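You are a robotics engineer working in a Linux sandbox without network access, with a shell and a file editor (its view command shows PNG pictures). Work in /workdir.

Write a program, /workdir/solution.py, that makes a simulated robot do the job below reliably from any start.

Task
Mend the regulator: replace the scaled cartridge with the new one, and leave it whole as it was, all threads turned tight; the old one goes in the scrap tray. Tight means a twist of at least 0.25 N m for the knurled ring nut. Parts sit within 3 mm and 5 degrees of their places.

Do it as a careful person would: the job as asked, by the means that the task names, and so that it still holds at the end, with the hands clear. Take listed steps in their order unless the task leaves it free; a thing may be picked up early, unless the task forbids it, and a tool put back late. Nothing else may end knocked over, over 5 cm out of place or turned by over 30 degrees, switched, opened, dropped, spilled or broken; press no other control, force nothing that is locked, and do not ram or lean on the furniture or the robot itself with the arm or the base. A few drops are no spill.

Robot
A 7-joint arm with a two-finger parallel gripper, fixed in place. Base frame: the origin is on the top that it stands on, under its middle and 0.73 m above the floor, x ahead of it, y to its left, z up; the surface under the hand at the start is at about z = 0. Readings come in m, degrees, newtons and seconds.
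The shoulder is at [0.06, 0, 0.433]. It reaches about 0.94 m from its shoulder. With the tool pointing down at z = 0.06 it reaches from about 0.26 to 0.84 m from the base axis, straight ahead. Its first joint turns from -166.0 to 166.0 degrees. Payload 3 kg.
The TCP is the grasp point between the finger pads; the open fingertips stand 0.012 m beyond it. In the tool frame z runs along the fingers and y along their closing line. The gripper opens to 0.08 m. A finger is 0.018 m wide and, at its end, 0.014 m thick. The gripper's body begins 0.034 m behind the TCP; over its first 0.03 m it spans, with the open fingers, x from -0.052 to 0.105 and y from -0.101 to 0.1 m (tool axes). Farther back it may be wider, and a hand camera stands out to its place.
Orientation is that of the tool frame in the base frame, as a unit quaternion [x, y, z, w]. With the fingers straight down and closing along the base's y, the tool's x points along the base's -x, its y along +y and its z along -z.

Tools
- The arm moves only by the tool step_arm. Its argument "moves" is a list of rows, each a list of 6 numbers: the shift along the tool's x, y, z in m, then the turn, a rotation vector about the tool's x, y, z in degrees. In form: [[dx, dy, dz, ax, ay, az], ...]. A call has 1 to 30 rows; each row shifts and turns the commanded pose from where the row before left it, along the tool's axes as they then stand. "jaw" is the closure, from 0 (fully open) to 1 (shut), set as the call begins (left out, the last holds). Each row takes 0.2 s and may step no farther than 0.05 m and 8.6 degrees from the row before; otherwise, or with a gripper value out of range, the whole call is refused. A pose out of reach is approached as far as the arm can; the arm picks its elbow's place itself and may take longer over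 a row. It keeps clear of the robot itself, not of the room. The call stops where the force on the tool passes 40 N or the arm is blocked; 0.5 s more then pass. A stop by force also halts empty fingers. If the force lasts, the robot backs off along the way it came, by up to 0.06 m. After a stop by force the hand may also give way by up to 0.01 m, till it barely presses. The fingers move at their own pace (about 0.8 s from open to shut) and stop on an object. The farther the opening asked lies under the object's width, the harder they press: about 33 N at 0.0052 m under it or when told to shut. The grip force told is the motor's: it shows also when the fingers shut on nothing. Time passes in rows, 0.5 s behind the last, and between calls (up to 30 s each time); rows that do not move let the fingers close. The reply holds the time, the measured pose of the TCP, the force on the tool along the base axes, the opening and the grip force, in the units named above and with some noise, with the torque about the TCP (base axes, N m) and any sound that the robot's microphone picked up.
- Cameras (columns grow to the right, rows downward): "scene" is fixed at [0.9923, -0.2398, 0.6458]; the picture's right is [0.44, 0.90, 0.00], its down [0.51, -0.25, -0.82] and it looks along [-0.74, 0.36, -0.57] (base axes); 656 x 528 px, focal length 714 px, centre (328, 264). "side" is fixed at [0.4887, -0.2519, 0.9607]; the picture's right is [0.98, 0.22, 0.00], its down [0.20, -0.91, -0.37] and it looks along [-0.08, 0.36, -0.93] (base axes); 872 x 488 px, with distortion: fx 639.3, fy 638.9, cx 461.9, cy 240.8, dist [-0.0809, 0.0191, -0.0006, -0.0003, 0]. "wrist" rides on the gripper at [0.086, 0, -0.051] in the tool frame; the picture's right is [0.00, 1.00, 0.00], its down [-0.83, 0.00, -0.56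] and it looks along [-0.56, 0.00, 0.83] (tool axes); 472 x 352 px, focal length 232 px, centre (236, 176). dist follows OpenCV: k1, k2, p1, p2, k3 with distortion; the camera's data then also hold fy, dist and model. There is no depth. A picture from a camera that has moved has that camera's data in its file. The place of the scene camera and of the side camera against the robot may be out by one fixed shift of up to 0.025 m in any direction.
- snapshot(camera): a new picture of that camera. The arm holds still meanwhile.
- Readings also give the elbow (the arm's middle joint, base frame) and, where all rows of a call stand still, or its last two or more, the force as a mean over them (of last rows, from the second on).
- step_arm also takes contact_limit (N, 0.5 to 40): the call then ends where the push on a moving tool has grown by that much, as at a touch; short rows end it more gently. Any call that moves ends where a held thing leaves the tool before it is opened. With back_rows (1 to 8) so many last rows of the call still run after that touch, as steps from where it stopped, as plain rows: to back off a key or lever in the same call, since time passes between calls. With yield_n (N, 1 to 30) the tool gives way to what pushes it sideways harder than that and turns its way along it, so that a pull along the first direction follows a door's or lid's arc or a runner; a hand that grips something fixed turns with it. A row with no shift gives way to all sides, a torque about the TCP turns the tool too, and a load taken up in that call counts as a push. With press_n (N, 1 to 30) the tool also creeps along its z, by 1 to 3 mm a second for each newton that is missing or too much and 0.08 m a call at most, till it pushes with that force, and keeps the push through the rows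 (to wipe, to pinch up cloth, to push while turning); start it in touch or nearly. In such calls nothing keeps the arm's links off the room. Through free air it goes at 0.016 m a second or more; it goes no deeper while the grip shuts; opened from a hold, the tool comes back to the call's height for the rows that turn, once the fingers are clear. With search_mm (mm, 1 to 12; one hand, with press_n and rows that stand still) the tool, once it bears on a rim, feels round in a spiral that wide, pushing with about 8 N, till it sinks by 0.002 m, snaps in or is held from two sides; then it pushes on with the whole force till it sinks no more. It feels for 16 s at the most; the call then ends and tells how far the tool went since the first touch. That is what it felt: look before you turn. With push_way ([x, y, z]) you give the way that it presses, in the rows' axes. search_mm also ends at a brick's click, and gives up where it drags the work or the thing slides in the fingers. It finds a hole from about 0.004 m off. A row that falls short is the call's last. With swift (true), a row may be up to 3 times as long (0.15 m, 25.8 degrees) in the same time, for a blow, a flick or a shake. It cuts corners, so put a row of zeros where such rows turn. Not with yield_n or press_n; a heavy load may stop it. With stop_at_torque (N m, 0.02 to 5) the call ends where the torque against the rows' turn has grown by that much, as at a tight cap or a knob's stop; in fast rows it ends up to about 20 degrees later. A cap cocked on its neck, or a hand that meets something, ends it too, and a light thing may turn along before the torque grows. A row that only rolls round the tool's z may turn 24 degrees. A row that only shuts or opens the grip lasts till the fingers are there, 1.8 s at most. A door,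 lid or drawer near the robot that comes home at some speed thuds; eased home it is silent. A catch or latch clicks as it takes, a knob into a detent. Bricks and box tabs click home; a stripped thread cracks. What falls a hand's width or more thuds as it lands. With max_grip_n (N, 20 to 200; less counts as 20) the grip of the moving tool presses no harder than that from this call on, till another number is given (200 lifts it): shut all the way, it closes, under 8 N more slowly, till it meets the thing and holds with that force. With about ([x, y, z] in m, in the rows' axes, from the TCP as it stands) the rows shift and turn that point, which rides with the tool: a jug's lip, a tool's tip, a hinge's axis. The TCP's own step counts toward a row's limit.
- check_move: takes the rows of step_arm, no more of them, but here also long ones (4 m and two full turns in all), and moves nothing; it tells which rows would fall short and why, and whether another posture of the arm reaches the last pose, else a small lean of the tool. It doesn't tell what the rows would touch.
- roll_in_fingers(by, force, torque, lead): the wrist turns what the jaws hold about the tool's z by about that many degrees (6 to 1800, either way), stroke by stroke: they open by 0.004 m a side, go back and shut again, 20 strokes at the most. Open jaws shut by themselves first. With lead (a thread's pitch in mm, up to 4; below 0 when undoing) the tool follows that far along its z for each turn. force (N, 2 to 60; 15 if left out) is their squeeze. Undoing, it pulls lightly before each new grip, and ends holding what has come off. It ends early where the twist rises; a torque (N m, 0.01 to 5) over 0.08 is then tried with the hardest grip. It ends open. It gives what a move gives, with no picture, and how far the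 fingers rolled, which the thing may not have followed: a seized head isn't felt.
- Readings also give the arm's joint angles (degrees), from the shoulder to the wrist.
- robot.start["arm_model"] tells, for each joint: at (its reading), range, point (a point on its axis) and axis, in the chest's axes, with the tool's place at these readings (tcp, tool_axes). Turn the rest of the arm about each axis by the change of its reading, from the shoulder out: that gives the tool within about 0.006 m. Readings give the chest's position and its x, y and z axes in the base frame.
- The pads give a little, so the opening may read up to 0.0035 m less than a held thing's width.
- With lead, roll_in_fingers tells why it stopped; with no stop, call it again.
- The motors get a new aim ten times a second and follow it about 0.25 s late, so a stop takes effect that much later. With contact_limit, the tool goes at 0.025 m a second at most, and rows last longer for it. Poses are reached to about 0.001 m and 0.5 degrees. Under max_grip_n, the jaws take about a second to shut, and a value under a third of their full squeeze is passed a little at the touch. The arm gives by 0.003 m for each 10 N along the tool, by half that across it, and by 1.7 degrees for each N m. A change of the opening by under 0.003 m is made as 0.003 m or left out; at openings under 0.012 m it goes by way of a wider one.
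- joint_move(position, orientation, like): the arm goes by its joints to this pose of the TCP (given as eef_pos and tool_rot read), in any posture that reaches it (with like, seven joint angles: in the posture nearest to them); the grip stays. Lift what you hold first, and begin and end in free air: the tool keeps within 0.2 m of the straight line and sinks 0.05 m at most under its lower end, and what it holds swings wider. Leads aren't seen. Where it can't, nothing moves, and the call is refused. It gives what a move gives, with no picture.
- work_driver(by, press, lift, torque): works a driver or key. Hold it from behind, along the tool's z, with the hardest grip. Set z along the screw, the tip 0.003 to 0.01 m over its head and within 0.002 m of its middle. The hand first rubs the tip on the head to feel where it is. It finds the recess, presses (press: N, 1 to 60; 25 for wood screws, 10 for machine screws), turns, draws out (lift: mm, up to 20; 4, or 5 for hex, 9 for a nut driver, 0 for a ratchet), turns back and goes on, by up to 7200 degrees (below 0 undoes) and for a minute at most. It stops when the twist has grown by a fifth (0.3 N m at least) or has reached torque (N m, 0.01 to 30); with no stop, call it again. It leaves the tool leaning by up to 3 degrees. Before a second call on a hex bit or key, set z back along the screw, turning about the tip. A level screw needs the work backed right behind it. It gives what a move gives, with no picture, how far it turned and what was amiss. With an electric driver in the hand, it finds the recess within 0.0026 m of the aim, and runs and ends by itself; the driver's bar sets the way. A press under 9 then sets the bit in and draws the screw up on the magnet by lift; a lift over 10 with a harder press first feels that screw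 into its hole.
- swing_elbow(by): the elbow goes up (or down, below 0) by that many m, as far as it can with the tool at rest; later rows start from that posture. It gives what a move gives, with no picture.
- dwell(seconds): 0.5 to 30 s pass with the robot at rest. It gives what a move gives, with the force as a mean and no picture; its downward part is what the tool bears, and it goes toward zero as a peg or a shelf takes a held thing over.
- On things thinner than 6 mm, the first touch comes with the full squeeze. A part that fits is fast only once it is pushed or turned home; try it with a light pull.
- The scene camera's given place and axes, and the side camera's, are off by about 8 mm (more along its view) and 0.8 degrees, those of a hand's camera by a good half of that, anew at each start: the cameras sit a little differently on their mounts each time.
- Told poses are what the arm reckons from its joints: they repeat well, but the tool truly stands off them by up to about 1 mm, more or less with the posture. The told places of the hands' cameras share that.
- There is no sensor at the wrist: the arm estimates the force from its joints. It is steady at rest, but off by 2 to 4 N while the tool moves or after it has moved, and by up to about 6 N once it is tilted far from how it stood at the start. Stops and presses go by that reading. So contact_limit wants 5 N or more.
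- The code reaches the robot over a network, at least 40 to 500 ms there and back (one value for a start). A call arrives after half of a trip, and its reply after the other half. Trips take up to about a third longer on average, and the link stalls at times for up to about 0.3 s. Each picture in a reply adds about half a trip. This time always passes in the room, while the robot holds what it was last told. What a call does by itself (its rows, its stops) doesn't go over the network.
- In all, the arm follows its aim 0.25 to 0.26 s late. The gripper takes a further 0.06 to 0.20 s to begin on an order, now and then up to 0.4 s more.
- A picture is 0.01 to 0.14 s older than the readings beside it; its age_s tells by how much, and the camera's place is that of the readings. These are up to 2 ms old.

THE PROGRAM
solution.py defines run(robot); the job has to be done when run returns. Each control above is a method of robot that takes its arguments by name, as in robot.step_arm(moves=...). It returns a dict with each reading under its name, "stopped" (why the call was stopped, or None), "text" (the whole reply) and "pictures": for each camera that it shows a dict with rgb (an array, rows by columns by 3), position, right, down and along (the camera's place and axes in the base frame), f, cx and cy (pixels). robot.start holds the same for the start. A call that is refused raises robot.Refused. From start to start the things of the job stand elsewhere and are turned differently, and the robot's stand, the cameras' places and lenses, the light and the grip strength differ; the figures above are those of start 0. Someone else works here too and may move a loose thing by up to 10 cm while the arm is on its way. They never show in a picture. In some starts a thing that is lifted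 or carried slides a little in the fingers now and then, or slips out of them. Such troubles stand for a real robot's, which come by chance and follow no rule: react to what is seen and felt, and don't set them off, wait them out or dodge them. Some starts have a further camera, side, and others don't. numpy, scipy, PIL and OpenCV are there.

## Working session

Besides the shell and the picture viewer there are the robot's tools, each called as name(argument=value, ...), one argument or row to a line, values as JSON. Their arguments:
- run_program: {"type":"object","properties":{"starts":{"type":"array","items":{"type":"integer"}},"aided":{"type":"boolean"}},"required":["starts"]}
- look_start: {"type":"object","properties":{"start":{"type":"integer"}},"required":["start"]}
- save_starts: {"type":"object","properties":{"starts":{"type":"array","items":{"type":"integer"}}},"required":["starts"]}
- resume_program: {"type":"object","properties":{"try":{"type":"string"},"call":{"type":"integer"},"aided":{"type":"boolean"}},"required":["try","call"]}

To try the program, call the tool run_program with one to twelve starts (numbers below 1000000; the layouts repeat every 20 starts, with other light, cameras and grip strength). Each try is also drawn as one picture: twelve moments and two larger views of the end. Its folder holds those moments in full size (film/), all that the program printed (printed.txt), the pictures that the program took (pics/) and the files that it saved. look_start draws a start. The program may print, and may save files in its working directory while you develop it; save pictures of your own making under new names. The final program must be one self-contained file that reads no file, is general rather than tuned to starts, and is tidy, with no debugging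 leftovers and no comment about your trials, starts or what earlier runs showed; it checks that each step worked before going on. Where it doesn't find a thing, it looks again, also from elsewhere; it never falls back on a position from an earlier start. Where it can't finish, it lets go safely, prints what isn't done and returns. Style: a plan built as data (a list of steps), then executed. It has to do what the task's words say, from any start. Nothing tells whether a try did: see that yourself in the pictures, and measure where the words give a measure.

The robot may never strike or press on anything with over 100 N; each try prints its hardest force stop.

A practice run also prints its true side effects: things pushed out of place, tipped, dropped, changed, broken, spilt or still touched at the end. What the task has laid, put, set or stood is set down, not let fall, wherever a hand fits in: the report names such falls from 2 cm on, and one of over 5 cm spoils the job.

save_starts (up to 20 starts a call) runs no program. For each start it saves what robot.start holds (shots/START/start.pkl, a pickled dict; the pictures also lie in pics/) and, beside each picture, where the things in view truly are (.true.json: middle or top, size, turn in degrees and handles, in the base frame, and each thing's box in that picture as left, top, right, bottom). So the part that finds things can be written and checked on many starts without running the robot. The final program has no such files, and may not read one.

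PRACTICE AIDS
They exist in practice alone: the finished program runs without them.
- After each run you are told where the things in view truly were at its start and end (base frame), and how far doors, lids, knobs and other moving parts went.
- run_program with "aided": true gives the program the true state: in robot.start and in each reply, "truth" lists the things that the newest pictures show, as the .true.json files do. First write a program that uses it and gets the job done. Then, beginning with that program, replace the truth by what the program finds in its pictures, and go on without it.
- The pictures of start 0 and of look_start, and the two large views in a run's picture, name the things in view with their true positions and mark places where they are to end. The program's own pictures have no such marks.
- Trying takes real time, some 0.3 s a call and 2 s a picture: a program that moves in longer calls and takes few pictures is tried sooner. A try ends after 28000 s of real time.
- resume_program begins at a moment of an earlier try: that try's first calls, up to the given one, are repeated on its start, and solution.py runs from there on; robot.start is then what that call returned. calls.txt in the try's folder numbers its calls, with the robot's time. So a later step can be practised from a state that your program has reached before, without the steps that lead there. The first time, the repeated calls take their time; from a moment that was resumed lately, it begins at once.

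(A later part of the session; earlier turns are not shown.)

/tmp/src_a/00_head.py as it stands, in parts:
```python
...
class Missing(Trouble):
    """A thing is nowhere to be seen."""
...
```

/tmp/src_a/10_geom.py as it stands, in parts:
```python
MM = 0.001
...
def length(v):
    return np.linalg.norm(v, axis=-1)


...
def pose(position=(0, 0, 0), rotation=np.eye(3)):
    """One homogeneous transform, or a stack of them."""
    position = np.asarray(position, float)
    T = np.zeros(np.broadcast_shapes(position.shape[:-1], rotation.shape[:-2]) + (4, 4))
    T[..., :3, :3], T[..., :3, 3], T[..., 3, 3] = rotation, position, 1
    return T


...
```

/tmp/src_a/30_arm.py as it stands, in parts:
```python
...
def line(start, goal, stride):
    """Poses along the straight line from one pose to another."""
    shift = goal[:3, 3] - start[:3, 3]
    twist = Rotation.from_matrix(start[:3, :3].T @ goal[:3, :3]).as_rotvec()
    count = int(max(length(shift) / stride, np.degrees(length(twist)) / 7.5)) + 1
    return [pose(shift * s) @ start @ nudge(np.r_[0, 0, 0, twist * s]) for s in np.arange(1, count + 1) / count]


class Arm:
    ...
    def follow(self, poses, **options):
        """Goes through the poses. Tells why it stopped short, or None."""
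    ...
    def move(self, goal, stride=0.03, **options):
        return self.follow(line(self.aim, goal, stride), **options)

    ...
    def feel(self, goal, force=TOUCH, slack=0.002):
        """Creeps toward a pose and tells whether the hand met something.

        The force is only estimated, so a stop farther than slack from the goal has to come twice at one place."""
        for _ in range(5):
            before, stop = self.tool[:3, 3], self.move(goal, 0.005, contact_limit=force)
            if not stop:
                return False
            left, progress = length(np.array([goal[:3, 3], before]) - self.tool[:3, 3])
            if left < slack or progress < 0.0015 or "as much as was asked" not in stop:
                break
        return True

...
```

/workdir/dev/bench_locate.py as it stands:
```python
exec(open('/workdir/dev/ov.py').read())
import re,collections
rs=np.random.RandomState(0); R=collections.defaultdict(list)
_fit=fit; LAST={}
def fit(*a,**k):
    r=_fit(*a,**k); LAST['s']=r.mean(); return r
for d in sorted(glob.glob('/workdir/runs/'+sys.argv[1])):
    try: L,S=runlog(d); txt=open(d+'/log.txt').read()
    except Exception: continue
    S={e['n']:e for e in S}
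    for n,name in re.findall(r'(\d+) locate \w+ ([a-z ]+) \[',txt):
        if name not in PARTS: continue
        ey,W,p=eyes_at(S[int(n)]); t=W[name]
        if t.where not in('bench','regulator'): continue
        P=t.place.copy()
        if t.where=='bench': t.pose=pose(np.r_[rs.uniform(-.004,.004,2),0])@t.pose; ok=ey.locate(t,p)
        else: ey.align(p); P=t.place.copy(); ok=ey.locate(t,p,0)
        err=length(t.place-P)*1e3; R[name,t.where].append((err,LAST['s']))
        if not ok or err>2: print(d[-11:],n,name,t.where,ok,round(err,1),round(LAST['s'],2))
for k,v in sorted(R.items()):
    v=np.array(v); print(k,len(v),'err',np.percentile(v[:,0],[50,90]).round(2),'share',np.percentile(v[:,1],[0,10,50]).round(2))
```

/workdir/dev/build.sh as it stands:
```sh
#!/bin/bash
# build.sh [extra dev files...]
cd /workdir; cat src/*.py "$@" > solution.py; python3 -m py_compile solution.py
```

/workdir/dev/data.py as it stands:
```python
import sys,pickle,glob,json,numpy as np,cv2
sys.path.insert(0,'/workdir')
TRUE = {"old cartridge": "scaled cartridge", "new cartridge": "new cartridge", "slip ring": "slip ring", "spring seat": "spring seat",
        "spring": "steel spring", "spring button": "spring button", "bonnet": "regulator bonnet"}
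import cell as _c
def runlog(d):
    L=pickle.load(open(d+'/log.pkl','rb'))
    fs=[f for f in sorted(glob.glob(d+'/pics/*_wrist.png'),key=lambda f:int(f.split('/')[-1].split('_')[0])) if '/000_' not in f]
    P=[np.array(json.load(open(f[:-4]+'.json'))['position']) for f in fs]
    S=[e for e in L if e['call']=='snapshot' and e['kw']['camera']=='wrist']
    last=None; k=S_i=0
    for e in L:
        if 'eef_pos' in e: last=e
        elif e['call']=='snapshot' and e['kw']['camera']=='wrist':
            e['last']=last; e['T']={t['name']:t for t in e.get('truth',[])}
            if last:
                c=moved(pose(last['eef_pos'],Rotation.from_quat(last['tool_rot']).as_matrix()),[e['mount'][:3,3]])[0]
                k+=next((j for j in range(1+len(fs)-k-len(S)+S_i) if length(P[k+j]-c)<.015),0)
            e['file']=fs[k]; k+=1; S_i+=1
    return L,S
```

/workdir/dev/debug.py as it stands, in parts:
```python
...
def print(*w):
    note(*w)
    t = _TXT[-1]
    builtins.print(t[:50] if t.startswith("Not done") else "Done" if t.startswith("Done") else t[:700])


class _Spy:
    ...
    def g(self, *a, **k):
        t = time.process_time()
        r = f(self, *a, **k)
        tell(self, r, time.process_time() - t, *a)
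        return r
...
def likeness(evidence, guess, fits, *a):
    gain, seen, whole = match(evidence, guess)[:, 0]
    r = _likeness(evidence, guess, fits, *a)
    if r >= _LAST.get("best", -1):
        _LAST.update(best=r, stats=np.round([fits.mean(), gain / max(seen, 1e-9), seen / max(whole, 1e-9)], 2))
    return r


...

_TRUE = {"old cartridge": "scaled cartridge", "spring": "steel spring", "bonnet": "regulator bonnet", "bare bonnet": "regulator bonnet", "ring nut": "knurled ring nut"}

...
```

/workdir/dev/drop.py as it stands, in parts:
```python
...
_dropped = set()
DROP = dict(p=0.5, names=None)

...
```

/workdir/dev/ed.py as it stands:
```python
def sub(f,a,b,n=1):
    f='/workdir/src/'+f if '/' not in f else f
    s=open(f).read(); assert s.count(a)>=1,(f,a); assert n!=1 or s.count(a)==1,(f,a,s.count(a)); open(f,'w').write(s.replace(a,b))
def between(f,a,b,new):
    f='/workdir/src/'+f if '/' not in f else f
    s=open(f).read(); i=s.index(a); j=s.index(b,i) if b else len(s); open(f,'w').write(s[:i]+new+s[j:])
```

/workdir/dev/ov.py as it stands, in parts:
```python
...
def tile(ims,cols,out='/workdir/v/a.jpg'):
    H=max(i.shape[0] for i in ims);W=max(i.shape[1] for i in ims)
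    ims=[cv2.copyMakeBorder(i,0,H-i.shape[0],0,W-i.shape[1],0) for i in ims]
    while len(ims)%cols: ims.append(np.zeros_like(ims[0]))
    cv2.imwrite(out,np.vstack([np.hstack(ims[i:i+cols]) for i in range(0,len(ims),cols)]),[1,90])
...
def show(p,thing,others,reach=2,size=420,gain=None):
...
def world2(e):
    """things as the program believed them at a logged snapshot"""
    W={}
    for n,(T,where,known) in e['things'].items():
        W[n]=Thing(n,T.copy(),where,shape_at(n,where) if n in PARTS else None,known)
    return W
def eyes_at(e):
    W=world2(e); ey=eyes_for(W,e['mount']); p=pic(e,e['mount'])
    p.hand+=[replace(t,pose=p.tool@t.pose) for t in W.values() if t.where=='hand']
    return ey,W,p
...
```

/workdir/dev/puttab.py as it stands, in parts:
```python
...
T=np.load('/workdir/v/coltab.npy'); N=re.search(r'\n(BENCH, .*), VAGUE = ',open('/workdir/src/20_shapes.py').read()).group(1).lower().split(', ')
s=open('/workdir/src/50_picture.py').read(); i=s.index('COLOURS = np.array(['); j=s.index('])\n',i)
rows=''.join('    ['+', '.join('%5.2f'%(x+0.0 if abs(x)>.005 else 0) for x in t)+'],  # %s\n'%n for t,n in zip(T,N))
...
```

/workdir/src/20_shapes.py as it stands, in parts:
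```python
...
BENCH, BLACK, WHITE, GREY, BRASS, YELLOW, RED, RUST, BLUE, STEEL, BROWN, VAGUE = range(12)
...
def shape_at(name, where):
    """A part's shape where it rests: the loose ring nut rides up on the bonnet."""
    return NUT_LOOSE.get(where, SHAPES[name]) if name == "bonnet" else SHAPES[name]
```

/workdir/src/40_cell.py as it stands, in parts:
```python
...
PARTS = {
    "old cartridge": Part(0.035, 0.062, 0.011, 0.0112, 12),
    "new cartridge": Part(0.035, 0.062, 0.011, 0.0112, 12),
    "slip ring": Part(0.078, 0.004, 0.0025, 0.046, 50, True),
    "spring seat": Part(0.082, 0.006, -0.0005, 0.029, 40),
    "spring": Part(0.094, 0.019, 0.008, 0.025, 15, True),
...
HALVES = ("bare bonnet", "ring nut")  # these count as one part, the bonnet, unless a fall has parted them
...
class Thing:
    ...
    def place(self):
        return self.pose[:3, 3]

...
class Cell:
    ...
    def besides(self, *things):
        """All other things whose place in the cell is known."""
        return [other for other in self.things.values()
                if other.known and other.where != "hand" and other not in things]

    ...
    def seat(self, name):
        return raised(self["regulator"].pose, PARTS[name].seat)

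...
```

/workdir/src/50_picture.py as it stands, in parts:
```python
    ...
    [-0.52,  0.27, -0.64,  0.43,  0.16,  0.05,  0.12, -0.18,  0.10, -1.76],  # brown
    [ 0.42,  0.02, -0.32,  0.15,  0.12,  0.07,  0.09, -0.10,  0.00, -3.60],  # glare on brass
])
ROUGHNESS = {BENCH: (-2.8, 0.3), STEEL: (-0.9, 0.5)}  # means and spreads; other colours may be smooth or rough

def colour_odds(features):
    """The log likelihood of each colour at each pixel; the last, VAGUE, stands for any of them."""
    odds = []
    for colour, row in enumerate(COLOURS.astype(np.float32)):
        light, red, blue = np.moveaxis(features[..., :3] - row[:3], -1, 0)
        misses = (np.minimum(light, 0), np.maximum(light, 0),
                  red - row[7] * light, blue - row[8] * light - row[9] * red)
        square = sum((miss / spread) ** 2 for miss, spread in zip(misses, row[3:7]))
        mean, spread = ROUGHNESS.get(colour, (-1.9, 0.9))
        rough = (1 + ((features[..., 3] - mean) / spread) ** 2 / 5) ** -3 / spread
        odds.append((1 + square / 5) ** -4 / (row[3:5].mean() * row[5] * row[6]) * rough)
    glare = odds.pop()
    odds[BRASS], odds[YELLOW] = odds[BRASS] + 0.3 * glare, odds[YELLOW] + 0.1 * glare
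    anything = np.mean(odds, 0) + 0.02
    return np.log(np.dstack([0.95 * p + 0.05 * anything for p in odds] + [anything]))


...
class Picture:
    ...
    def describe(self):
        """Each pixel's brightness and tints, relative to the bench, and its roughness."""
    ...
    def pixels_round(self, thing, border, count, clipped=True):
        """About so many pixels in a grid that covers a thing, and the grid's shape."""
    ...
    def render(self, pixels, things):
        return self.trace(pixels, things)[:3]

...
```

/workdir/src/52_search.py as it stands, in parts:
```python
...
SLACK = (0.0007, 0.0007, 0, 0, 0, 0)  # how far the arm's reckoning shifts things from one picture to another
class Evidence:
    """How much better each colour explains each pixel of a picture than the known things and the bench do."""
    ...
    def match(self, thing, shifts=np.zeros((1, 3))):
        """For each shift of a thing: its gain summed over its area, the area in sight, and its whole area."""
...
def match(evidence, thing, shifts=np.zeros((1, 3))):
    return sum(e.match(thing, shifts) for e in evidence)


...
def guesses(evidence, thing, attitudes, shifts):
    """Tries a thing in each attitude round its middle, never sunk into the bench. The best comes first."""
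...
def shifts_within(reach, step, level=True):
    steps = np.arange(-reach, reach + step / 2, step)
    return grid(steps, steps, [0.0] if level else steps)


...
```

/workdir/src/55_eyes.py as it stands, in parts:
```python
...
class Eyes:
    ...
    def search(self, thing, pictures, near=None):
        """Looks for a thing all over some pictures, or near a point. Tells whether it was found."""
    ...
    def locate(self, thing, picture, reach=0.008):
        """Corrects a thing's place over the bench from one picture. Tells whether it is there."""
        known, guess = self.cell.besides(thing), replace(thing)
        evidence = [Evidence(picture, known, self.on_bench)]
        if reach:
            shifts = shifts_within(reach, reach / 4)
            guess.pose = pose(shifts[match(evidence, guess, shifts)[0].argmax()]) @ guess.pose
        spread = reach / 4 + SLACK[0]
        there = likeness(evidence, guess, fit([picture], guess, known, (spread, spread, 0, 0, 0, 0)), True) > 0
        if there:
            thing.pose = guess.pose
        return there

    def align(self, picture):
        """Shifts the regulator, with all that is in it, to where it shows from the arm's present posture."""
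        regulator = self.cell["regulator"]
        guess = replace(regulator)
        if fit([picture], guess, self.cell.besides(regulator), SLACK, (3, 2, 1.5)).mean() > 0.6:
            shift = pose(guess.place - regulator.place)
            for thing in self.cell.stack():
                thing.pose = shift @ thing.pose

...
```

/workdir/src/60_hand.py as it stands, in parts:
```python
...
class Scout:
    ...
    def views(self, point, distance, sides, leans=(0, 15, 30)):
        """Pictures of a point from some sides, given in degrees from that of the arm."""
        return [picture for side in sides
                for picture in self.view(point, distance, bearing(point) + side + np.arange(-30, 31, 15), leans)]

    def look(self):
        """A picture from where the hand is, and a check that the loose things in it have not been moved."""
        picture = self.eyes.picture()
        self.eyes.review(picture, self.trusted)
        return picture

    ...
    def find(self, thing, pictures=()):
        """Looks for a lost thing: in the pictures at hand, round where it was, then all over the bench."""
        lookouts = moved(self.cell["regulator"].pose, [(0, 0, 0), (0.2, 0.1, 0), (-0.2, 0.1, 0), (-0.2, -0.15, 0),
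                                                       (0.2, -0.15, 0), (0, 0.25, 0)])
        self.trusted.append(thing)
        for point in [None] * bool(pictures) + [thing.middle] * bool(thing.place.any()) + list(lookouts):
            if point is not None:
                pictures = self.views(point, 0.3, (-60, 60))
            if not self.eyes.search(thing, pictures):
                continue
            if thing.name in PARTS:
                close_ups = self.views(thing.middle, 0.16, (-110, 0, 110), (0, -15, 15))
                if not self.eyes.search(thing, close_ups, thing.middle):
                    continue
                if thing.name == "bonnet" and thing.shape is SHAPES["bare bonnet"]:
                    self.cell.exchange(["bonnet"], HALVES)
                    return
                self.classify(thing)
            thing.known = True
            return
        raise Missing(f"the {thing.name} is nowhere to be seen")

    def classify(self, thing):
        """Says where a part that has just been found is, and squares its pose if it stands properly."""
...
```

```bash
cd /workdir; export OMP_NUM_THREADS=1; cat > /tmp/e1.py <<'EOF'
import sys; sys.path.insert(0,'/workdir/dev')
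from ed import *
sub('50_picture.py','''  # glare on brass
''','''  # glare on brass
    [-1.40,  0.41, -0.85,  0.45,  0.30,  0.06,  0.20, -0.12, -0.60, -1.50],  # shade on brass
''')
sub('50_picture.py','''    glare = odds.pop()
    odds[BRASS], odds[YELLOW] = odds[BRASS] + 0.3 * glare, odds[YELLOW] + 0.1 * glare
''','''    shade, glare = odds.pop(), odds.pop()
    odds[BRASS], odds[YELLOW] = odds[BRASS] + 0.3 * glare + 0.6 * shade, odds[YELLOW] + 0.1 * glare
''')
sub('60_hand.py','''        """Looks for a lost thing: in the pictures at hand, round where it was, then all over the bench."""''',
'''        """Looks for a lost thing: in the pictures at hand, round where it was, all over the bench, in the regulator."""''')
sub('60_hand.py','''                close_ups = self.views(thing.middle, 0.16, (-110, 0, 110), (0, -15, 15))
                if not self.eyes.search(thing, close_ups, thing.middle):
''','''                if not self.eyes.search(thing, self.close_ups(thing), thing.middle):
''')
sub('60_hand.py','''        raise Missing(f"the {thing.name} is nowhere to be seen")

    def classify''','''        if thing.name in PARTS and thing.name not in HALVES:
            thing.pose, thing.where = self.cell.seat(thing.name), "regulator"
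            thing.shape = shape_at(thing.name, "regulator")
            thing.known = sum(self.eyes.locate(thing, picture, 0) for picture in self.close_ups(thing)) >= 2
        if not thing.known:
            raise Missing(f"the {thing.name} is nowhere to be seen")

    def classify''')
sub('60_hand.py','''    def look(self):''','''    def close_ups(self, thing):
        return self.views(thing.middle, 0.16, (-110, 0, 110), (0, -15, 15))

    def look(self):''')
sub('30_arm.py','''            before, stop = self.tool[:3, 3], self.move(goal, 0.005, contact_limit=force)
''','''            before, brisk = self.tool[:3, 3], line(self.aim, goal, 0.005)[:-2]
            stop = self.follow(brisk + line(brisk[-1] if brisk else self.aim, goal, 0.0026), contact_limit=force)
''')
sub('30_arm.py','''        """Creeps toward a pose and tells whether the hand met something.
''','''        """Creeps toward a pose, slowest at the end, and tells whether the hand met something.
''')
EOF
python3 /tmp/e1.py; awk 'length>120 {print FILENAME": "FNR": "length}' src/*; (python3 dev/bench_locate.py '052_start20[0-9]' 2>&1 | tail -20 | cut -c1-200) & (python3 dev/bench_search.py '0[345]*' 2>&1 | tail -30 | cut -c1-200 > /tmp/bs_new.txt) ; wait; cat /tmp/bs_new.txt
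```

```text
52_start205 199 old cartridge regulator False 0.0 0.79
52_start205 266 spring bench True 2.3 0.56
52_start206 165 slip ring bench True 4.1 0.88
('bonnet', 'bench') 21 err [0.54 1.24] share [0.69 0.78 0.87]
('bonnet', 'regulator') 20 err [0.45 0.78] share [0.83 0.84 0.89]
('new cartridge', 'bench') 10 err [0.56 0.94] share [0.83 0.85 0.91]
('new cartridge', 'regulator') 10 err [0.55 0.86] share [0.64 0.76 0.94]
('old cartridge', 'regulator') 10 err [0.5  0.83] share [0.79 0.79 0.84]
('slip ring', 'bench') 20 err [0.53 0.82] share [0.8  0.83 0.86]
('slip ring', 'regulator') 20 err [0.41 0.74] share [0.66 0.72 0.81]
('spring', 'bench') 20 err [0.61 1.38] share [0.54 0.57 0.71]
('spring', 'regulator') 21 err [0.52 0.86] share [0.65 0.68 0.74]
('spring button', 'bench') 21 err [0.44 0.99] share [0.73 0.88 0.96]
('spring button', 'regulator') 21 err [0.42 0.72] share [0.85 0.87 0.94]
('spring seat', 'bench') 20 err [0.53 0.9 ] share [0.76 0.85 0.92]
('spring seat', 'regulator') 21 err [0.39 0.78] share [0.73 0.82 0.86]
Traceback (most recent call last):
  File "/workdir/dev/bench_search.py", line 12, in <module>
    L,S=runlog(d); txt=open(d+'/log.txt').read()
        ~~~~~~^^^
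  File "<string>", line 7, in runlog
FileNotFoundError: [Errno 2] No such file or directory: '/workdir/runs/030_start7/log.pkl'
```

```bash
cd /workdir; export OMP_NUM_THREADS=1; cat > /tmp/e1.py <<'EOF'
import sys; sys.path.insert(0,'/workdir/dev')
from ed import *
sub('50_picture.py','''  # shade on brass
''','''  # shade on brass or on brown
''')
sub('50_picture.py','''    odds[BRASS], odds[YELLOW] = odds[BRASS] + 0.3 * glare + 0.6 * shade, odds[YELLOW] + 0.1 * glare
''','''    odds[BRASS] += 0.3 * glare + 0.6 * shade
    odds[YELLOW] += 0.1 * glare
    odds[BROWN] += 0.4 * shade
''')
sub('/workdir/dev/bench_search.py','''    L,S=runlog(d); txt=open(d+'/log.txt').read()
''','''    try: L,S=runlog(d); txt=open(d+'/log.txt').read()
    except Exception: continue
''')
EOF
python3 /tmp/e1.py; ls runs | sed 's/_start.*//' | uniq -c | tail -25 | tr '\n' ' '; (python3 dev/bench_locate.py '052_start20[0-9]' 2>&1 | tail -20 | cut -c1-200) & (timeout 550 python3 dev/bench_search.py '0[35][2-3]*' 2>&1 | tail -30 | cut -c1-200 > /tmp/bs_new.txt) ; wait; cat /tmp/bs_new.txt
```

```text
      4 028       3 029       1 030       4 031       8 032      12 033       1 034       1 035       1 036       1 037       1 038       1 039       1 040       1 041       1 042       1 043       1 044       1 045       1 046       1 047       1 048       1 049       1 050       1 051      10 052 52_start205 199 old cartridge regulator False 0.0 0.76
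52_start205 266 spring bench True 2.3 0.56
52_start206 165 slip ring bench True 4.1 0.88
('bonnet', 'bench') 21 err [0.54 1.24] share [0.71 0.78 0.88]
('bonnet', 'regulator') 20 err [0.45 0.78] share [0.83 0.85 0.89]
('new cartridge', 'bench') 10 err [0.56 0.94] share [0.84 0.85 0.91]
('new cartridge', 'regulator') 10 err [0.55 0.87] share [0.64 0.76 0.94]
('old cartridge', 'regulator') 10 err [0.47 0.67] share [0.72 0.75 0.83]
('slip ring', 'bench') 20 err [0.53 0.82] share [0.8  0.83 0.86]
('slip ring', 'regulator') 20 err [0.41 0.74] share [0.68 0.72 0.81]
('spring', 'bench') 20 err [0.61 1.38] share [0.54 0.57 0.71]
('spring', 'regulator') 21 err [0.5  0.88] share [0.64 0.68 0.74]
('spring button', 'bench') 21 err [0.44 0.99] share [0.73 0.88 0.96]
('spring button', 'regulator') 21 err [0.42 0.72] share [0.85 0.87 0.94]
('spring seat', 'bench') 20 err [0.53 0.9 ] share [0.76 0.85 0.92]
('spring seat', 'regulator') 21 err [0.39 0.78] share [0.71 0.81 0.86]
............................52_start200 26 new cartridge False (97.2, 0) true tilt 0 16
...............
```

```bash
cd /workdir; export OMP_NUM_THREADS=1; head -14 runs/052_start200/log.txt | cut -c1-200; grep -E "^ +199 " runs/052_start205/log.txt; cat > /tmp/a.py <<'EOF'
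exec(open('/workdir/dev/ov.py').read())
ims=[]
for d,n in (('052_start205',199),):
    L,S=runlog(glob.glob('/workdir/runs/'+d)[0])
    e=[x for x in S if x['n']==n][0]
    ey,W,p=eyes_at(e); t=W['old cartridge']
    known=ey.cell.besides(t)
    ims.append(show(p,t,known,size=400))
    px,shape=p.pixels_round(t,0,700); dep,own,col=p.render(px,[t]+known+p.hand)
    for c in (BROWN,GREY):
        on=(own==0)&(col==c)
        f=p.describe(); q=np.rint(px[on]).astype(int); F=f[q[:,1],q[:,0]]
        print(d,c,on.sum(),np.percentile(F,[10,50,90],axis=0).round(2)); print(p.odds[q[:,1],q[:,0]].mean(0).round(1))
    ev=[Evidence(p,known,ey.on_bench)]; g=match(ev,t)[:,0]; print(g[0]/g[1],g[1]/g[2])
tile(ims,3)
EOF
python3 /tmp/a.py
```

```text
      3 search 2 True regulator [0.82 1.18 1.  ] [495, 54, -2] tilt 0 cpu 2
find_regulator call 3 t 2 cpu 2 [36, -26, 0, 140, 1, 81, 4]
      5 search 1 True leaflet [0.91 0.52 0.76] [357, 291, 1] tilt 0 cpu 1
    5 found bench leaflet [0.91 0.52 0.76] [357, 291, 1] tilt 0
      19 calibrate 0.92 regulator [0.91 0.52 0.76] [500, 55, 1] tilt 0 [-0.0036  0.002   0.0062]
      19 search 6 True leaflet [0.72 1.53 0.35] [357, 287, 1] tilt 0 cpu 3
      19 search 6 True tray [0.81 2.7  0.43] [236, 132, 1] tilt 0 cpu 4
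    19 found bench tray [0.81 2.7  0.43] [236, 132, 1] tilt 0
      19 search 6 True new cartridge [0.92 1.42 0.88] [607, 184, 1] tilt 0 off (1.7, 0) cpu 13
      26 search 3 False new cartridge [ 0.07 -2.24  1.  ] [607, 184, 1] tilt 0 BAD (97.2, 0) cpu 17
      30 search 2 True new cartridge [0.95 0.93 0.64] [676, 116, 1] tilt 0 off (1.8, 0) cpu 5
      37 search 3 True new cartridge [0.92 0.95 1.  ] [678, 117, 1] tilt 0 off (0.5, 0) cpu 8
    37 found bench new cartridge [0.92 0.95 1.  ] [678, 117, 1] tilt 0 off (0.6, 0)
survey call 37 t 104 cpu 57 [8, 40, 2, 109, -2, 31, -79]
      199 locate True old cartridge [0.89 0.68 0.97] [204, 248, 36] tilt 0 off (2.2, 0)
052_start205 10 285 [[-1.25  0.27 -1.05 -2.8 ]
 [-1.03  0.33 -0.95 -2.41]
 [-0.8   0.42 -0.78 -1.87]]
[-0.6 -0.5 -0.6 -0.2  3.7 -0.1 -0.6 -0.4 -0.6 -0.6  4.   2.4]
052_start205 3 205 [[-1.81  0.22 -0.88 -2.41]
 [-1.48  0.29 -0.65 -1.92]
 [-1.21  0.41 -0.53 -1.1 ]]
[-1.9 -0.2 -2.   0.7  2.3 -1.2 -2.  -1.6 -2.  -1.7  2.1  1. ]
-0.520223497450693 0.9639464629366904
```

```bash
cd /workdir; export OMP_NUM_THREADS=1; cat > /tmp/e1.py <<'EOF'
import sys; sys.path.insert(0,'/workdir/dev')
from ed import *
sub('50_picture.py','''  # shade on brass or on brown
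''','''  # shade on brass and its like
''')
sub('50_picture.py','''    odds[BRASS] += 0.3 * glare + 0.6 * shade
    odds[YELLOW] += 0.1 * glare
    odds[BROWN] += 0.4 * shade
''','''    for colour, in_glare, in_shade in ((BRASS, 0.3, 0.6), (YELLOW, 0.1, 0), (BROWN, 0, 0.4), (GREY, 0, 0.3)):
        odds[colour] += in_glare * glare + in_shade * shade
''')
EOF
python3 /tmp/e1.py; (python3 dev/bench_locate.py '0[35][23]_start[12]*' 2>&1 | tail -30 | cut -c1-200) & (timeout 550 python3 dev/bench_search.py '02[89]*' 2>&1 | tail -30 | cut -c1-200 > /tmp/bs_new.txt) ; wait; cat /tmp/bs_new.txt
```

```text
32_start123 230 spring bench False 3.8 0.34
032_start17 153 slip ring bench True 4.5 0.85
33_start125 185 slip ring bench True 4.2 0.88
33_start128 298 spring bench True 5.7 0.76
52_start203 251 spring bench True 4.5 0.59
52_start205 266 spring bench False 4.0 0.49
52_start206 165 slip ring bench True 4.1 0.88
('bonnet', 'bench') 61 err [0.5  0.97] share [0.62 0.77 0.88]
('bonnet', 'regulator') 60 err [0.44 0.75] share [0.77 0.82 0.9 ]
('new cartridge', 'bench') 32 err [0.53 1.  ] share [0.79 0.85 0.93]
('new cartridge', 'regulator') 31 err [0.44 0.99] share [0.64 0.76 0.93]
('old cartridge', 'regulator') 32 err [0.5  0.89] share [0.6  0.74 0.83]
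('slip ring', 'bench') 61 err [0.43 0.95] share [0.8  0.83 0.86]
('slip ring', 'regulator') 60 err [0.4  0.92] share [0.64 0.76 0.83]
('spring', 'bench') 60 err [0.66 1.34] share [0.34 0.62 0.78]
('spring', 'regulator') 62 err [0.49 0.93] share [0.58 0.65 0.75]
('spring button', 'bench') 61 err [0.43 0.98] share [0.68 0.85 0.96]
('spring button', 'regulator') 61 err [0.43 0.85] share [0.83 0.89 0.93]
('spring seat', 'bench') 60 err [0.47 0.87] share [0.68 0.81 0.93]
('spring seat', 'regulator') 61 err [0.36 0.71] share [0.69 0.77 0.86]
/028_start0 26 new cartridge True None true tilt None 8
/028_start0 258 spring True None true tilt None 7
/028_start0 291 spring True None true tilt None 7
028_start14 26 new cartridge True None true tilt None 8
028_start14 181 old cartridge True None true tilt None 10
028_start14 294 spring seat True None true tilt None 11
028_start14 344 spring seat True None true tilt None 11
028_start14 373 spring seat True None true tilt None 11
028_start15 21 new cartridge True None true tilt None 8
/028_start5 24 new cartridge True None true tilt None 8
...../029_start2 317 spring seat False (106.8, 2) true tilt 180 20
../029_start2 406 spring seat False (102.9, 68) true tilt 0 24
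/029_start2 416 spring seat False (106.9, 175) true tilt 0 22
......................
```

```bash
cd /workdir; export OMP_NUM_THREADS=1; cat > /tmp/a.py <<'EOF'
exec(open('/workdir/dev/ov.py').read())
ims=[]
for d,n in (('033_start128',298),('052_start203',251),('052_start205',266),('032_start123',230)):
    L,S=runlog(glob.glob('/workdir/runs/'+d)[0])
    e=[x for x in S if x['n']==n][0]
    ey,W,p=eyes_at(e); t=W['spring']; T=e['T'].get('steel spring')
    known=ey.cell.besides(t); P=t.place.copy()
    print(d,n,e['step'],'believed',(P*1e3).round(1),'true',T and T['centre'],T and T['tilt'])
    ims.append(show(p,t,known,size=330))
    rs=np.random.RandomState(1); out=[]
    for k in range(8):
        u=replace(t,pose=pose(np.r_[rs.uniform(-.004,.004,2),0])@t.pose); W['spring']=u; ok=ey.locate(u,p); out.append((ok,((u.place-P)[:2]*1e3).round(1).tolist()))
    print(out)
tile(ims,4)
EOF
python3 /tmp/a.py
```

```text
033_start128 298 ('move', 'spring', 'regulator') believed [ 499.1 -153.1    0.9] true [0.496, -0.148, 0.02] 0
[(np.True_, [-3.0, 4.9]), (np.True_, [-3.0, 4.9]), (np.True_, [-3.0, 4.9]), (np.True_, [-3.0, 4.8]), (np.True_, [-3.0, 4.9]), (np.True_, [-3.0, 4.9]), (np.True_, [-3.0, 4.8]), (np.True_, [-3.0, 4.9])]
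052_start203 251 ('move', 'spring', 'regulator') believed [610.8 205.5   1. ] true [0.61, 0.205, 0.02] 0
[(np.True_, [0.2, -0.6]), (np.True_, [0.5, -5.0]), (np.True_, [-0.2, -4.9]), (np.True_, [-0.1, -4.9]), (np.True_, [-0.1, -4.8]), (np.True_, [0.2, -0.6]), (np.True_, [-0.1, -4.9]), (np.True_, [0.0, -4.1])]
052_start205 266 ('move', 'spring', 'regulator') believed [106.6 410.    1. ] true [0.106, 0.411, 0.02] 0
[(np.True_, [-1.0, -1.5]), (np.True_, [-1.5, -1.8]), (np.True_, [-1.5, -1.7]), (np.True_, [-1.5, -1.8]), (np.True_, [-1.2, -1.7]), (np.True_, [-1.2, -1.7]), (np.True_, [-1.5, -1.7]), (np.True_, [-1.5, -1.7])]
032_start123 230 ('move', 'spring', 'regulator') believed [611.  204.1   0.7] true [0.611, 0.204, 0.02] 0
[(False, [-0.7, 1.8]), (np.True_, [-0.3, 0.4]), (False, [-2.8, -3.3]), (False, [-2.5, -1.2]), (np.True_, [-0.2, 0.4]), (False, [-0.6, 1.5]), (False, [-2.4, 3.0]), (np.True_, [-0.3, 0.4])]
```

View /workdir/v/a.jpg

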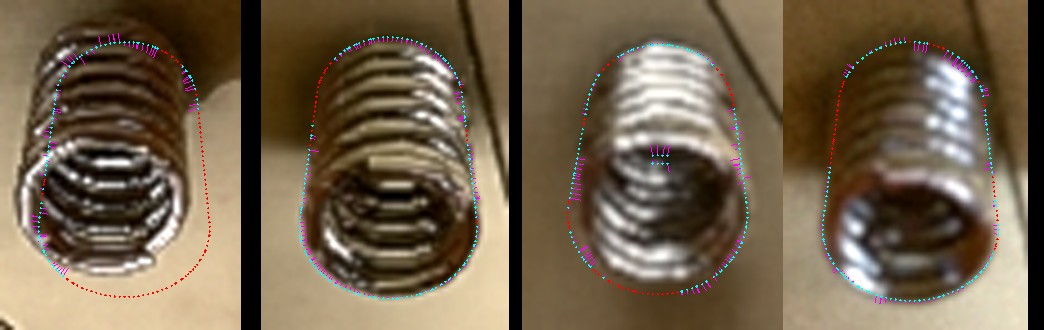

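```bash
cd /workdir; export OMP_NUM_THREADS=1; cat > /tmp/e1.py <<'EOF'
import sys; sys.path.insert(0,'/workdir/dev')
from ed import *
between('55_eyes.py','''        known, guess = self.cell.besides(thing), replace(thing)
''','''    def align(''','''        known, spread = self.cell.besides(thing), reach / 4 + SLACK[0]
        evidence, tries = [Evidence(picture, known, self.on_bench)], [replace(thing)]
        if reach:
            tries += guesses(evidence, thing, [pose(rotation=thing.pose[:3, :3])], shifts_within(reach, reach / 4))
        merits = [likeness(evidence, guess, fit([picture], guess, known, (spread, spread, 0, 0, 0, 0)), True)
                  for guess in tries]
        if max(merits) > 0:
            thing.pose = pose((tries[np.argmax(merits)].place - thing.place) * (1, 1, 0)) @ thing.pose
        return max(merits) > 0

''')
s=open('/workdir/dev/bench_locate.py').read()
s=s.replace("rs.uniform(-.004,.004,2)","rs.uniform(-1,1,2)*float(sys.argv[2])*MM").replace("        if t.where not in('bench','regulator'): continue","        if t.where not in('bench','regulator') or t.where=='regulator' and len(sys.argv)>3: continue")
s=s.replace("err=length(t.place-P)*1e3;","T=S[int(n)]['T'].get(TRUE[name]); P=np.r_[T['centre'][:2],t.place[2]] if T else P; err=length(t.place-P)*1e3;").replace("err>2:","err>2.6:")
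open('/workdir/dev/bench_locate.py','w').write(s)
EOF
python3 /tmp/e1.py; (python3 dev/bench_locate.py '0[35][23]_start[12]*' 0 b 2>&1 | tail -30 | cut -c1-200 > /tmp/b0.txt) & (python3 dev/bench_locate.py '0[35][23]_start[12]*' 4 b 2>&1 | tail -30 | cut -c1-200) ; wait; echo; cat /tmp/b0.txt
```

```text
52_start205 266 spring bench False 4.9 0.49
('bonnet', 'bench') 61 err [0.7  1.78] share [0.62 0.77 0.88]
('new cartridge', 'bench') 32 err [1.07 1.58] share [0.79 0.85 0.93]
('slip ring', 'bench') 61 err [0.7  1.55] share [0.8  0.83 0.86]
('spring', 'bench') 60 err [0.76 1.5 ] share [0.34 0.62 0.78]
('spring button', 'bench') 61 err [0.82 1.34] share [0.68 0.85 0.96]
('spring seat', 'bench') 60 err [0.74 1.29] share [0.68 0.81 0.93]

52_start205 266 spring bench True 2.9 0.62
52_start207 126 spring bench False 0.2 0.5
('bonnet', 'bench') 61 err [0.7  1.78] share [0.62 0.77 0.88]
('new cartridge', 'bench') 32 err [1.07 1.58] share [0.79 0.85 0.93]
('slip ring', 'bench') 61 err [0.7  1.56] share [0.8  0.83 0.86]
('spring', 'bench') 60 err [0.76 1.52] share [0.5  0.58 0.78]
('spring button', 'bench') 61 err [0.81 1.34] share [0.66 0.85 0.96]
('spring seat', 'bench') 60 err [0.74 1.3 ] share [0.68 0.81 0.93]
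```

```bash
cd /workdir; cp -r src bak/src_053; sed -i 's/p=0.5, names=None/p=0.3, names=None/' dev/drop.py; dev/build.sh dev/debug.py dev/drop.py && echo ok
```

```text
ok
```

run_program(
  starts=[210,211,212,213,214,215],
  aided=true,
)

```text
start 210: the program ran to its end; ended at 1171 s after 320 calls; force stops 0; side effects: none; picture: runs/053_start210/film.png
truly, at the start (base frame, m): new cartridge middle [0.382, 0.646, 0.039], turned 108.0 degrees; regulator bonnet middle [0.244, 0.463, 0.124], turned 45.0 degrees; knurled ring nut middle [0.244, 0.463, 0.08], turned 45.0 degrees; scrap top [0.022, 0.347, 0.004], turned 19.0 degrees
truly, at the end (base frame, m): new cartridge middle [0.382, 0.646, 0.039], turned 108.0 degrees; slip ring middle [0.243, 0.464, 0.083], turned 44.0 degrees; spring seat middle [0.244, 0.463, 0.091], turned 45.0 degrees; steel spring middle [0.244, 0.464, 0.114], turned 45.0 degrees; spring button middle [0.243, 0.464, 0.137], turned 45.0 degrees; regulator bonnet middle [0.361, 0.393, 0.025], turned 35.0 degrees; knurled ring nut middle [0.361, 0.393, 0.027], turned -157.0 degrees; scaled cartridge middle [0.244, 0.463, 0.074], turned 45.0 degrees; scrap top [0.022, 0.347, 0.004], turned 19.0 degrees; scrap tray middle [0.022, 0.347, 0.015], turned 19.0 degrees; flame spreader middle [0.409, -0.016, 0.014], turned 135.0 degrees; burner jacket middle [0.296, -0.023, 0.047], turned 135.0 degrees
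   83 DROP bonnet 0.25
   85 ('bonnet', 'bench') dropped
    99 found astray bonnet [0.64 1.55 1.  ] [355, 409, 27] tilt 91 BAD (19.0, 4)
   107 ('bonnet', 'bench') the fingers did not get round the bonnet
    121 found astray bonnet [0.62 1.63 1.  ] [373, 367, 28] tilt 92 BAD (7.9, 5)
   127 ('bonnet', 'bench') the fingers did not get round the bonnet
    141 found astray bonnet [0.61 1.62 1.  ] [373, 367, 28] tilt 92 BAD (7.9, 5)
   147 ('bonnet', 'bench') the fingers did not get round the bonnet
    161 found astray bonnet [0.6 1.6 1. ] [373, 367, 28] tilt 92 BAD (7.5, 5)
   167 ('bonnet', 'bench') the fingers did not get round the bonnet
    181 found astray bonnet [0.58 1.48 1.  ] [351, 419, 27] tilt 91 BAD (8.1, 4)
   189 ('bonnet', 'bench') the fingers did not get round the bonnet
    203 found astray bonnet [0.61 1.61 1.  ] [373, 366, 28] tilt 92 BAD (7.4, 5)
   211 ('bonnet', 'bench') the fingers did not get round the bonnet
    226 found astray bonnet [0.6  1.44 1.  ] [351, 419, 27] tilt 90 BAD (8.2, 3)
   234 ('bonnet', 'bench') the fingers did not get round the bonnet
    248 found astray bonnet [0.62 1.61 1.  ] [373, 366, 28] tilt 92 BAD (7.3, 5)
   254 ('bonnet', 'bench') the fingers did not get round the bonnet
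    268 found astray bonnet [0.6  1.43 1.  ] [355, 408, 27] tilt 90 BAD (19.2, 3)
   276 ('bonnet', 'bench') the fingers did not get round the bonnet
    290 found astray bonnet [0.62 1.63 1.  ] [372, 365, 28] tilt 92 BAD (7.9, 5)
   296 ('bonnet', 'bench') the fingers did not get round the bonnet
    310 found astray bonnet [0.64 1.46 1.  ] [355, 407, 27] tilt 91 BAD (19.8, 4)
   318 ('bonnet', 'bench') the fingers did not get round the bonnet
Stopped: the fingers did not get round the bonnet.
Not done: move bonnet bench; move spring button be
   twists searches 0

start 211: the program ran to its end; ended at 2026 s after 876 calls; force stops 8, the hardest at 40 N; side effects: none; picture: runs/053_start211/film.png
truly, at the start (base frame, m): new cartridge middle [0.631, 0.105, 0.039], turned -50.0 degrees; regulator bonnet middle [0.5, 0.105, 0.124], turned 0.0 degrees; knurled ring nut middle [0.5, 0.105, 0.08], turned 0.0 degrees; scrap top [0.309, 0.212, 0.004], turned -13.0 degrees; regulator leaflet middle [0.397, 0.437, 0.133], turned 9.0 degrees; scrap tray middle [0.309, 0.212, 0.015], turned -13.0 degrees
truly, at the end (base frame, m): new cartridge middle [0.5, 0.105, 0.074], turned -50.0 degrees; slip ring middle [0.501, 0.105, 0.083], turned 4.0 degrees; spring seat middle [0.5, 0.105, 0.091], turned 160.0 degrees; steel spring middle [0.499, 0.105, 0.114], turned 119.0 degrees; spring button middle [0.535, 0.168, 0.009], turned 166.0 degrees; regulator bonnet middle [0.703, -0.049, 0.037], turned -33.0 degrees; knurled ring nut middle [0.703, -0.049, 0.017], turned 57.0 degrees; scaled cartridge middle [0.308, 0.213, 0.043], turned 0.0 degrees; scrap top [0.309, 0.212, 0.004], turned -13.0 degrees; scrap tray middle [0.309, 0.212, 0.015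], turned -13.0 degrees; regulator leaflet middle [0.397, 0.437, 0.133], turned 9.0 degrees
 374 DROP spring seat 0.25
   376 ('spring seat', 'bench') dropped
    395 found bench spring seat [0.92 1.64 1.  ] [544, -34, 1] tilt 0 off (1.1, 0)
   492 DROP spring 0.5
   494 ('spring', 'regulator') dropped
    513 found astray spring [0.64 1.72 1.  ] [513, 0, 12] tilt 89 off (2.0, 1)
    545 found bench spring [0.76 2.24 1.  ] [445, -55, 1] tilt 0 off (0.3, 0)
   575 DROP spring button 0.5
   577 ('spring button', 'regulator') dropped
    596 found astray spring button [0.81 1.05 0.51] [535, 168, 17] tilt 180 off (0.4, 0)
   603 ('spring button', 'regulator') the fingers did not get round the spring button
    623 found astray spring button [0.8  1.12 0.51] [535, 168, 17] tilt 180 off (0.1, 0)
   630 ('spring button', 'regulator') the fingers did not get round the spring button
    650 found astray spring button [0.87 1.14 0.51] [535, 168, 17] tilt 180 off (0.4, 0)
   657 ('spring button', 'regulator') the fingers did not get round the spring button
    680 found astray spring button [0.81 1.13 0.51] [535, 168, 17] tilt 180 off (0.4, 0)
   687 ('spring button', 'regulator') the fingers did not get round the spring button
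    706 found astray spring button [0.83 1.1  0.5 ] [535, 168, 17] tilt 180 off (0.3, 0)
   714 ('spring button', 'regulator') the fingers did not get round the spring button
    733 found astray spring button [0.87 0.91 0.59] [535, 168, 17] tilt 180 off (0.4, 0)
   740 ('spring button', 'regulator') the fingers did not get round the spring button
    759 found astray spring button [0.84 1.14 0.52] [535, 168, 17] tilt 180 off (0.2, 0)
   766 ('spring button', 'regulator') the fingers did not get round the spring button
    786 found astray spring button [0.82 1.1  0.74] [535, 168, 17] tilt 180 off (0.6, 0)
   794 ('spring button', 'regulator') the fingers did not get round the spring button
    813 found astray spring button [0.85 1.13 0.73] [535, 168, 17] tilt 180 off (0.4, 0)
   820 ('spring button', 'regulator') the fingers did not get round the spring button
    840 found astray spring button [0.83 1.04 0.52] [535, 168, 17] tilt 180 off (0.1, 0)
   847 ('spring button', 'regulator') the fingers did not get round the spring button
    866 found astray spring button [0.79 1.06 0.52] [535, 168, 16] tilt 180 off (1.1, 0)
   874 ('spring button', 'regulator') the fingers did not get round the spring button
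Stopped: the fingers did not get round the spring button.
Not done: move spring button regulator; move bonne
   twists searches 0

start 212: the program ran to its end; ended at 1428 s after 588 calls; force stops 0; side effects: none; picture: runs/053_start212/film.png
truly, at the start (base frame, m): new cartridge middle [0.148, -0.69, 0.039], turned 108.0 degrees; regulator bonnet middle [0.055, -0.45, 0.124], turned -90.0 degrees; knurled ring nut middle [0.055, -0.45, 0.08], turned -90.0 degrees; scrap top [0.161, -0.182, 0.004], turned -73.0 degrees; regulator leaflet middle [0.383, -0.272, 0.133], turned -90.0 degrees; scrap tray middle [0.161, -0.182, 0.015], turned -73.0 degrees
truly, at the end (base frame, m): new cartridge middle [0.055, -0.45, 0.074], turned 18.0 degrees; regulator bonnet middle [0.055, -0.45, 0.124], turned -180.0 degrees; knurled ring nut middle [0.055, -0.45, 0.08], turned -14.0 degrees; scaled cartridge middle [0.163, -0.174, 0.027], turned -149.0 degrees; scrap top [0.163, -0.18, 0.004], turned -74.0 degrees; regulator leaflet middle [0.383, -0.272, 0.133], turned -90.0 degrees; scrap tray middle [0.163, -0.18, 0.015], turned -74.0 degrees
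   83 DROP bonnet 0.03
   85 ('bonnet', 'bench') dropped
    99 found regulator bonnet [0.94 1.06 1.  ] [55, -451, 88] tilt 0 off (1.6, 0)
   109 ('bonnet', 'bench') the bonnet does not come away
   219 DROP slip ring 0.5
   221 ('slip ring', 'bench') dropped
    240 found bench slip ring [0.89 2.33 1.  ] [135, -401, 1] tilt 0 off (1.4, 0)
   251 DROP old cartridge 0.1
   253 ('old cartridge', 'tray') dropped
    267 found astray old cartridge [0.82 2.18 1.  ] [58, -270, 14] tilt 77 off (1.4, 1)
   274 ('old cartridge', 'tray') the fingers did not get round the old cartridge
    288 found astray old cartridge [0.85 2.21 1.  ] [58, -269, 15] tilt 77 off (1.3, 1)
   303 ('old cartridge', 'tray') something has been moved
    322 found bench tray [0.64 2.65 0.72] [164, -183, 1] tilt 0
    339 found tray old cartridge [0.95 1.89 1.  ] [142, -144, 18] tilt 78 off (0.8, 0)
   380 ('spring seat', 'regulator') the fingers did not get round the spring seat
    400 found bench spring seat [0.96 2.07 1.  ] [-123, -528, 1] tilt 0 off (1.7, 0)
   431 DROP spring 0.97
   433 ('spring', 'regulator') dropped
    447 found regulator spring [0.74 1.9  1.  ] [54, -451, 95] tilt 0 off (1.1, 0)
   461 DROP spring button 0.9
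   463 ('spring button', 'regulator') dropped
    482 found bench spring button [0.95 2.45 1.  ] [174, -417, 1] tilt 0 off (1.3, 0)
Done
   twists 0.14@-1 0.47@-22 0.63@-43 searches 0

start 213: the program ran to its end; ended at 1249 s after 583 calls; force stops 0; side effects: none; picture: runs/053_start213/film.png
truly, at the start (base frame, m): new cartridge middle [0.672, 0.013, 0.039], turned 160.0 degrees; regulator bonnet middle [0.5, 0.055, 0.124], turned 0.0 degrees; knurled ring nut middle [0.5, 0.055, 0.08], turned 0.0 degrees; scrap top [0.313, 0.165, 0.004], turned 24.0 degrees; regulator leaflet middle [0.288, 0.392, 0.133], turned 7.0 degrees; scrap tray middle [0.313, 0.165, 0.015], turned 24.0 degrees
truly, at the end (base frame, m): new cartridge middle [0.5, 0.055, 0.074], turned 165.0 degrees; slip ring middle [0.5, 0.055, 0.083], turned -4.0 degrees; spring seat middle [0.523, 0.114, 0.009], turned -122.0 degrees; steel spring middle [0.6, -0.064, 0.02], turned 0.0 degrees; spring button middle [0.641, -0.14, 0.009], turned 159.0 degrees; regulator bonnet middle [0.5, -0.065, 0.037], turned 0.0 degrees; knurled ring nut middle [0.5, -0.065, 0.017], turned 111.0 degrees; scaled cartridge middle [0.617, 0.238, 0.027], turned 68.0 degrees; scrap top [0.613, 0.236, 0.004], turned -9.0 degrees; scrap tray middle [0.613, 0.236, 0.015], turned -9.0 degrees
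   102 DROP spring button 0.5
   104 ('spring button', 'bench') dropped
    123 found bench spring button [0.75 2.63 1.  ] [490, 115, 1] tilt 0 off (0.8, 0)
   152 DROP spring seat 0.03
   154 ('spring seat', 'bench') dropped
    205 found bench spring seat [0.78 1.79 0.85] [523, 115, 1] tilt 0 off (1.2, 0)
    221 found astray spring button [0.79 1.62 0.9 ] [389, 166, 14] tilt 89 off (1.0, 1)
    258 found astray spring button [0.59 0.58 1.  ] [674, 193, 14] tilt 87 off (1.7, 3)
   263 ('spring seat', 'bench') something has been moved
    275 found bench tray [0.74 2.54 0.85] [616, 236, 1] tilt 0
    310 found bench spring button [0.95 1.95 1.  ] [641, -140, 1] tilt 0 off (0.9, 0)
   321 DROP slip ring 0.25
   323 ('slip ring', 'bench') dropped
    342 found bench slip ring [0.87 2.2  1.  ] [447, 187, 1] tilt 0 off (0.9, 0)
   353 DROP old cartridge 0.25
   355 ('old cartridge', 'tray') dropped
    369 found astray old cartridge [0.85 2.06 1.  ] [460, 269, 15] tilt 77 off (0.2, 1)
    385 found bench slip ring [0.85 2.18 0.95] [490, 274, 1] tilt 0 off (1.0, 0)
    416 found tray old cartridge [0.84 1.67 1.  ] [652, 226, 20] tilt 78 off (1.0, 0)
   428 DROP new cartridge 0.0
   430 ('new cartridge', 'regulator') dropped
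    444 found astray new cartridge [0.78 1.56 1.  ] [699, 9, 15] tilt 77 off (1.3, 1)
   491 DROP slip ring 0.9
   493 ('slip ring', 'regulator') dropped
    512 found bench slip ring [0.88 2.15 1.  ] [476, 180, 1] tilt 0 off (0.9, 0)
   545 DROP spring 0.0
   547 ('spring seat', 'regulator') dropped
    561 found bench spring [0.71 1.54 1.  ] [521, 196, 1] tilt 0 off (0.4, 0)
Stopped: there is no room to take the spring seat to the regulator.
Not done: move spring seat regulator; move spring 
   twists searches 0

start 214: the program ran to its end; ended at 1202 s after 595 calls; force stops 0; side effects: none; picture: runs/053_start214/film.png
truly, at the start (base frame, m): new cartridge middle [0.265, 0.295, 0.039], turned -46.0 degrees; regulator bonnet middle [0.155, 0.4, 0.124], turned -90.0 degrees; knurled ring nut middle [0.155, 0.4, 0.08], turned -90.0 degrees; scrap top [0.158, 0.609, 0.004], turned -108.0 degrees; scrap tray middle [0.158, 0.609, 0.015], turned -108.0 degrees; regulator leaflet middle [0.489, 0.641, 0.133], turned -98.0 degrees
truly, at the end (base frame, m): new cartridge middle [0.155, 0.4, 0.073], turned -136.0 degrees; regulator bonnet middle [0.155, 0.401, 0.124], turned -90.0 degrees; knurled ring nut middle [0.155, 0.4, 0.08], turned 11.0 degrees; scaled cartridge middle [0.157, 0.609, 0.043], turned -90.0 degrees; scrap top [0.158, 0.609, 0.004], turned -108.0 degrees; scrap tray middle [0.158, 0.609, 0.015], turned -108.0 degrees; regulator leaflet middle [0.489, 0.641, 0.133], turned -98.0 degrees
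   152 DROP slip ring 0.1
   154 ('slip ring', 'bench') dropped
    173 found bench slip ring [0.83 2.18 0.94] [248, 387, 0] tilt 0 off (1.0, 0)
    189 found bench spring button [0.92 2.5  1.  ] [293, 443, 0] tilt 0 off (1.1, 0)
   249 ('spring seat', 'regulator') the part slipped out of the fingers
    268 found bench spring seat [0.93 2.19 1.  ] [274, 519, 0] tilt 0 off (1.2, 0)
   299 DROP spring 0.5
   301 ('spring', 'regulator') dropped
    318 found bench spring [0.87 1.67 1.  ] [95, 449, 0] tilt 0 off (1.5, 0)
   328 ('spring', 'regulator') the part slipped out of the fingers
    345 found bench spring [0.85 1.66 1.  ] [95, 449, 0] tilt 0 off (1.5, 0)
   377 DROP spring button 0.0
   379 ('spring button', 'regulator') dropped
    398 found astray spring button [0.97 2.38 1.  ] [317, 422, 15] tilt 180 off (2.1, 0)
    435 found astray spring button [0.75 2.3  1.  ] [318, 244, 2] tilt 21 BAD (1.4, 24)
    472 found astray spring button [0.86 2.4  1.  ] [359, 314, 5] tilt 46 off (0.5, 1)
Done
   twists 0.23@-1 0.95@-22 0.77@-43 searches 0

start 215: the program ran to its end; ended at 1112 s after 476 calls; force stops 2, the hardest at 63 N; side effects: none; picture: runs/053_start215/film.png
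truly, at the start (base frame, m): new cartridge middle [0.53, -0.283, 0.039], turned -13.0 degrees; regulator bonnet middle [0.286, -0.209, 0.124], turned -45.0 degrees; knurled ring nut middle [0.286, -0.209, 0.08], turned -45.0 degrees; scrap top [0.292, -0.012, 0.004], turned -79.0 degrees
truly, at the end (base frame, m): new cartridge middle [0.287, -0.209, 0.074], turned -58.0 degrees; regulator bonnet middle [0.286, -0.209, 0.124], turned -91.0 degrees; knurled ring nut middle [0.286, -0.209, 0.08], turned 70.0 degrees; scaled cartridge middle [0.296, -0.027, 0.043], turned -45.0 degrees; scrap top [0.292, -0.011, 0.004], turned -79.0 degrees
   75 DROP bonnet 0.03
   77 ('bonnet', 'bench') dropped
    96 found astray bonnet [0.65 1.18 0.9 ] [286, -209, 68] tilt 0 BAD (19.1, 0)
   103 ('bonnet', 'bench') the fingers did not get round the bonnet
   STOP 116 the force on the tool passed its limit at 63 N (the readings are from  [0.3336, -0.2174, 0.1601] 0.0797
   116 ('bonnet', 'bench') the hand did not get through: the force on the tool passed its limit at 63 N (the readings
   STOP 128 the force on the tool passed its limit at 46 N (the readings are from  [0.331, -0.2124, 0.1607] 0.08
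   128 ('bonnet', 'bench') the hand did not get through: the force on the tool passed its limit at 46 N (the readings
    140 found regulator bonnet [0.87 1.05 1.  ] [286, -208, 86] tilt 0 off (1.5, 0)
   150 ('bonnet', 'bench') the bonnet does not come away
   205 DROP spring button 0.03
   207 ('spring button', 'bench') dropped
    226 found bench spring button [0.87 1.76 0.88] [236, -293, -1] tilt 0 off (1.6, 0)
   271 DROP slip ring 0.25
   273 ('slip ring', 'bench') dropped
    292 found bench slip ring [0.83 2.38 1.  ] [149, -253, -1] tilt 0 off (1.6, 0)
Done
   twists -0.06@-1 0.77@-22 0.55@-43 searches 0
```

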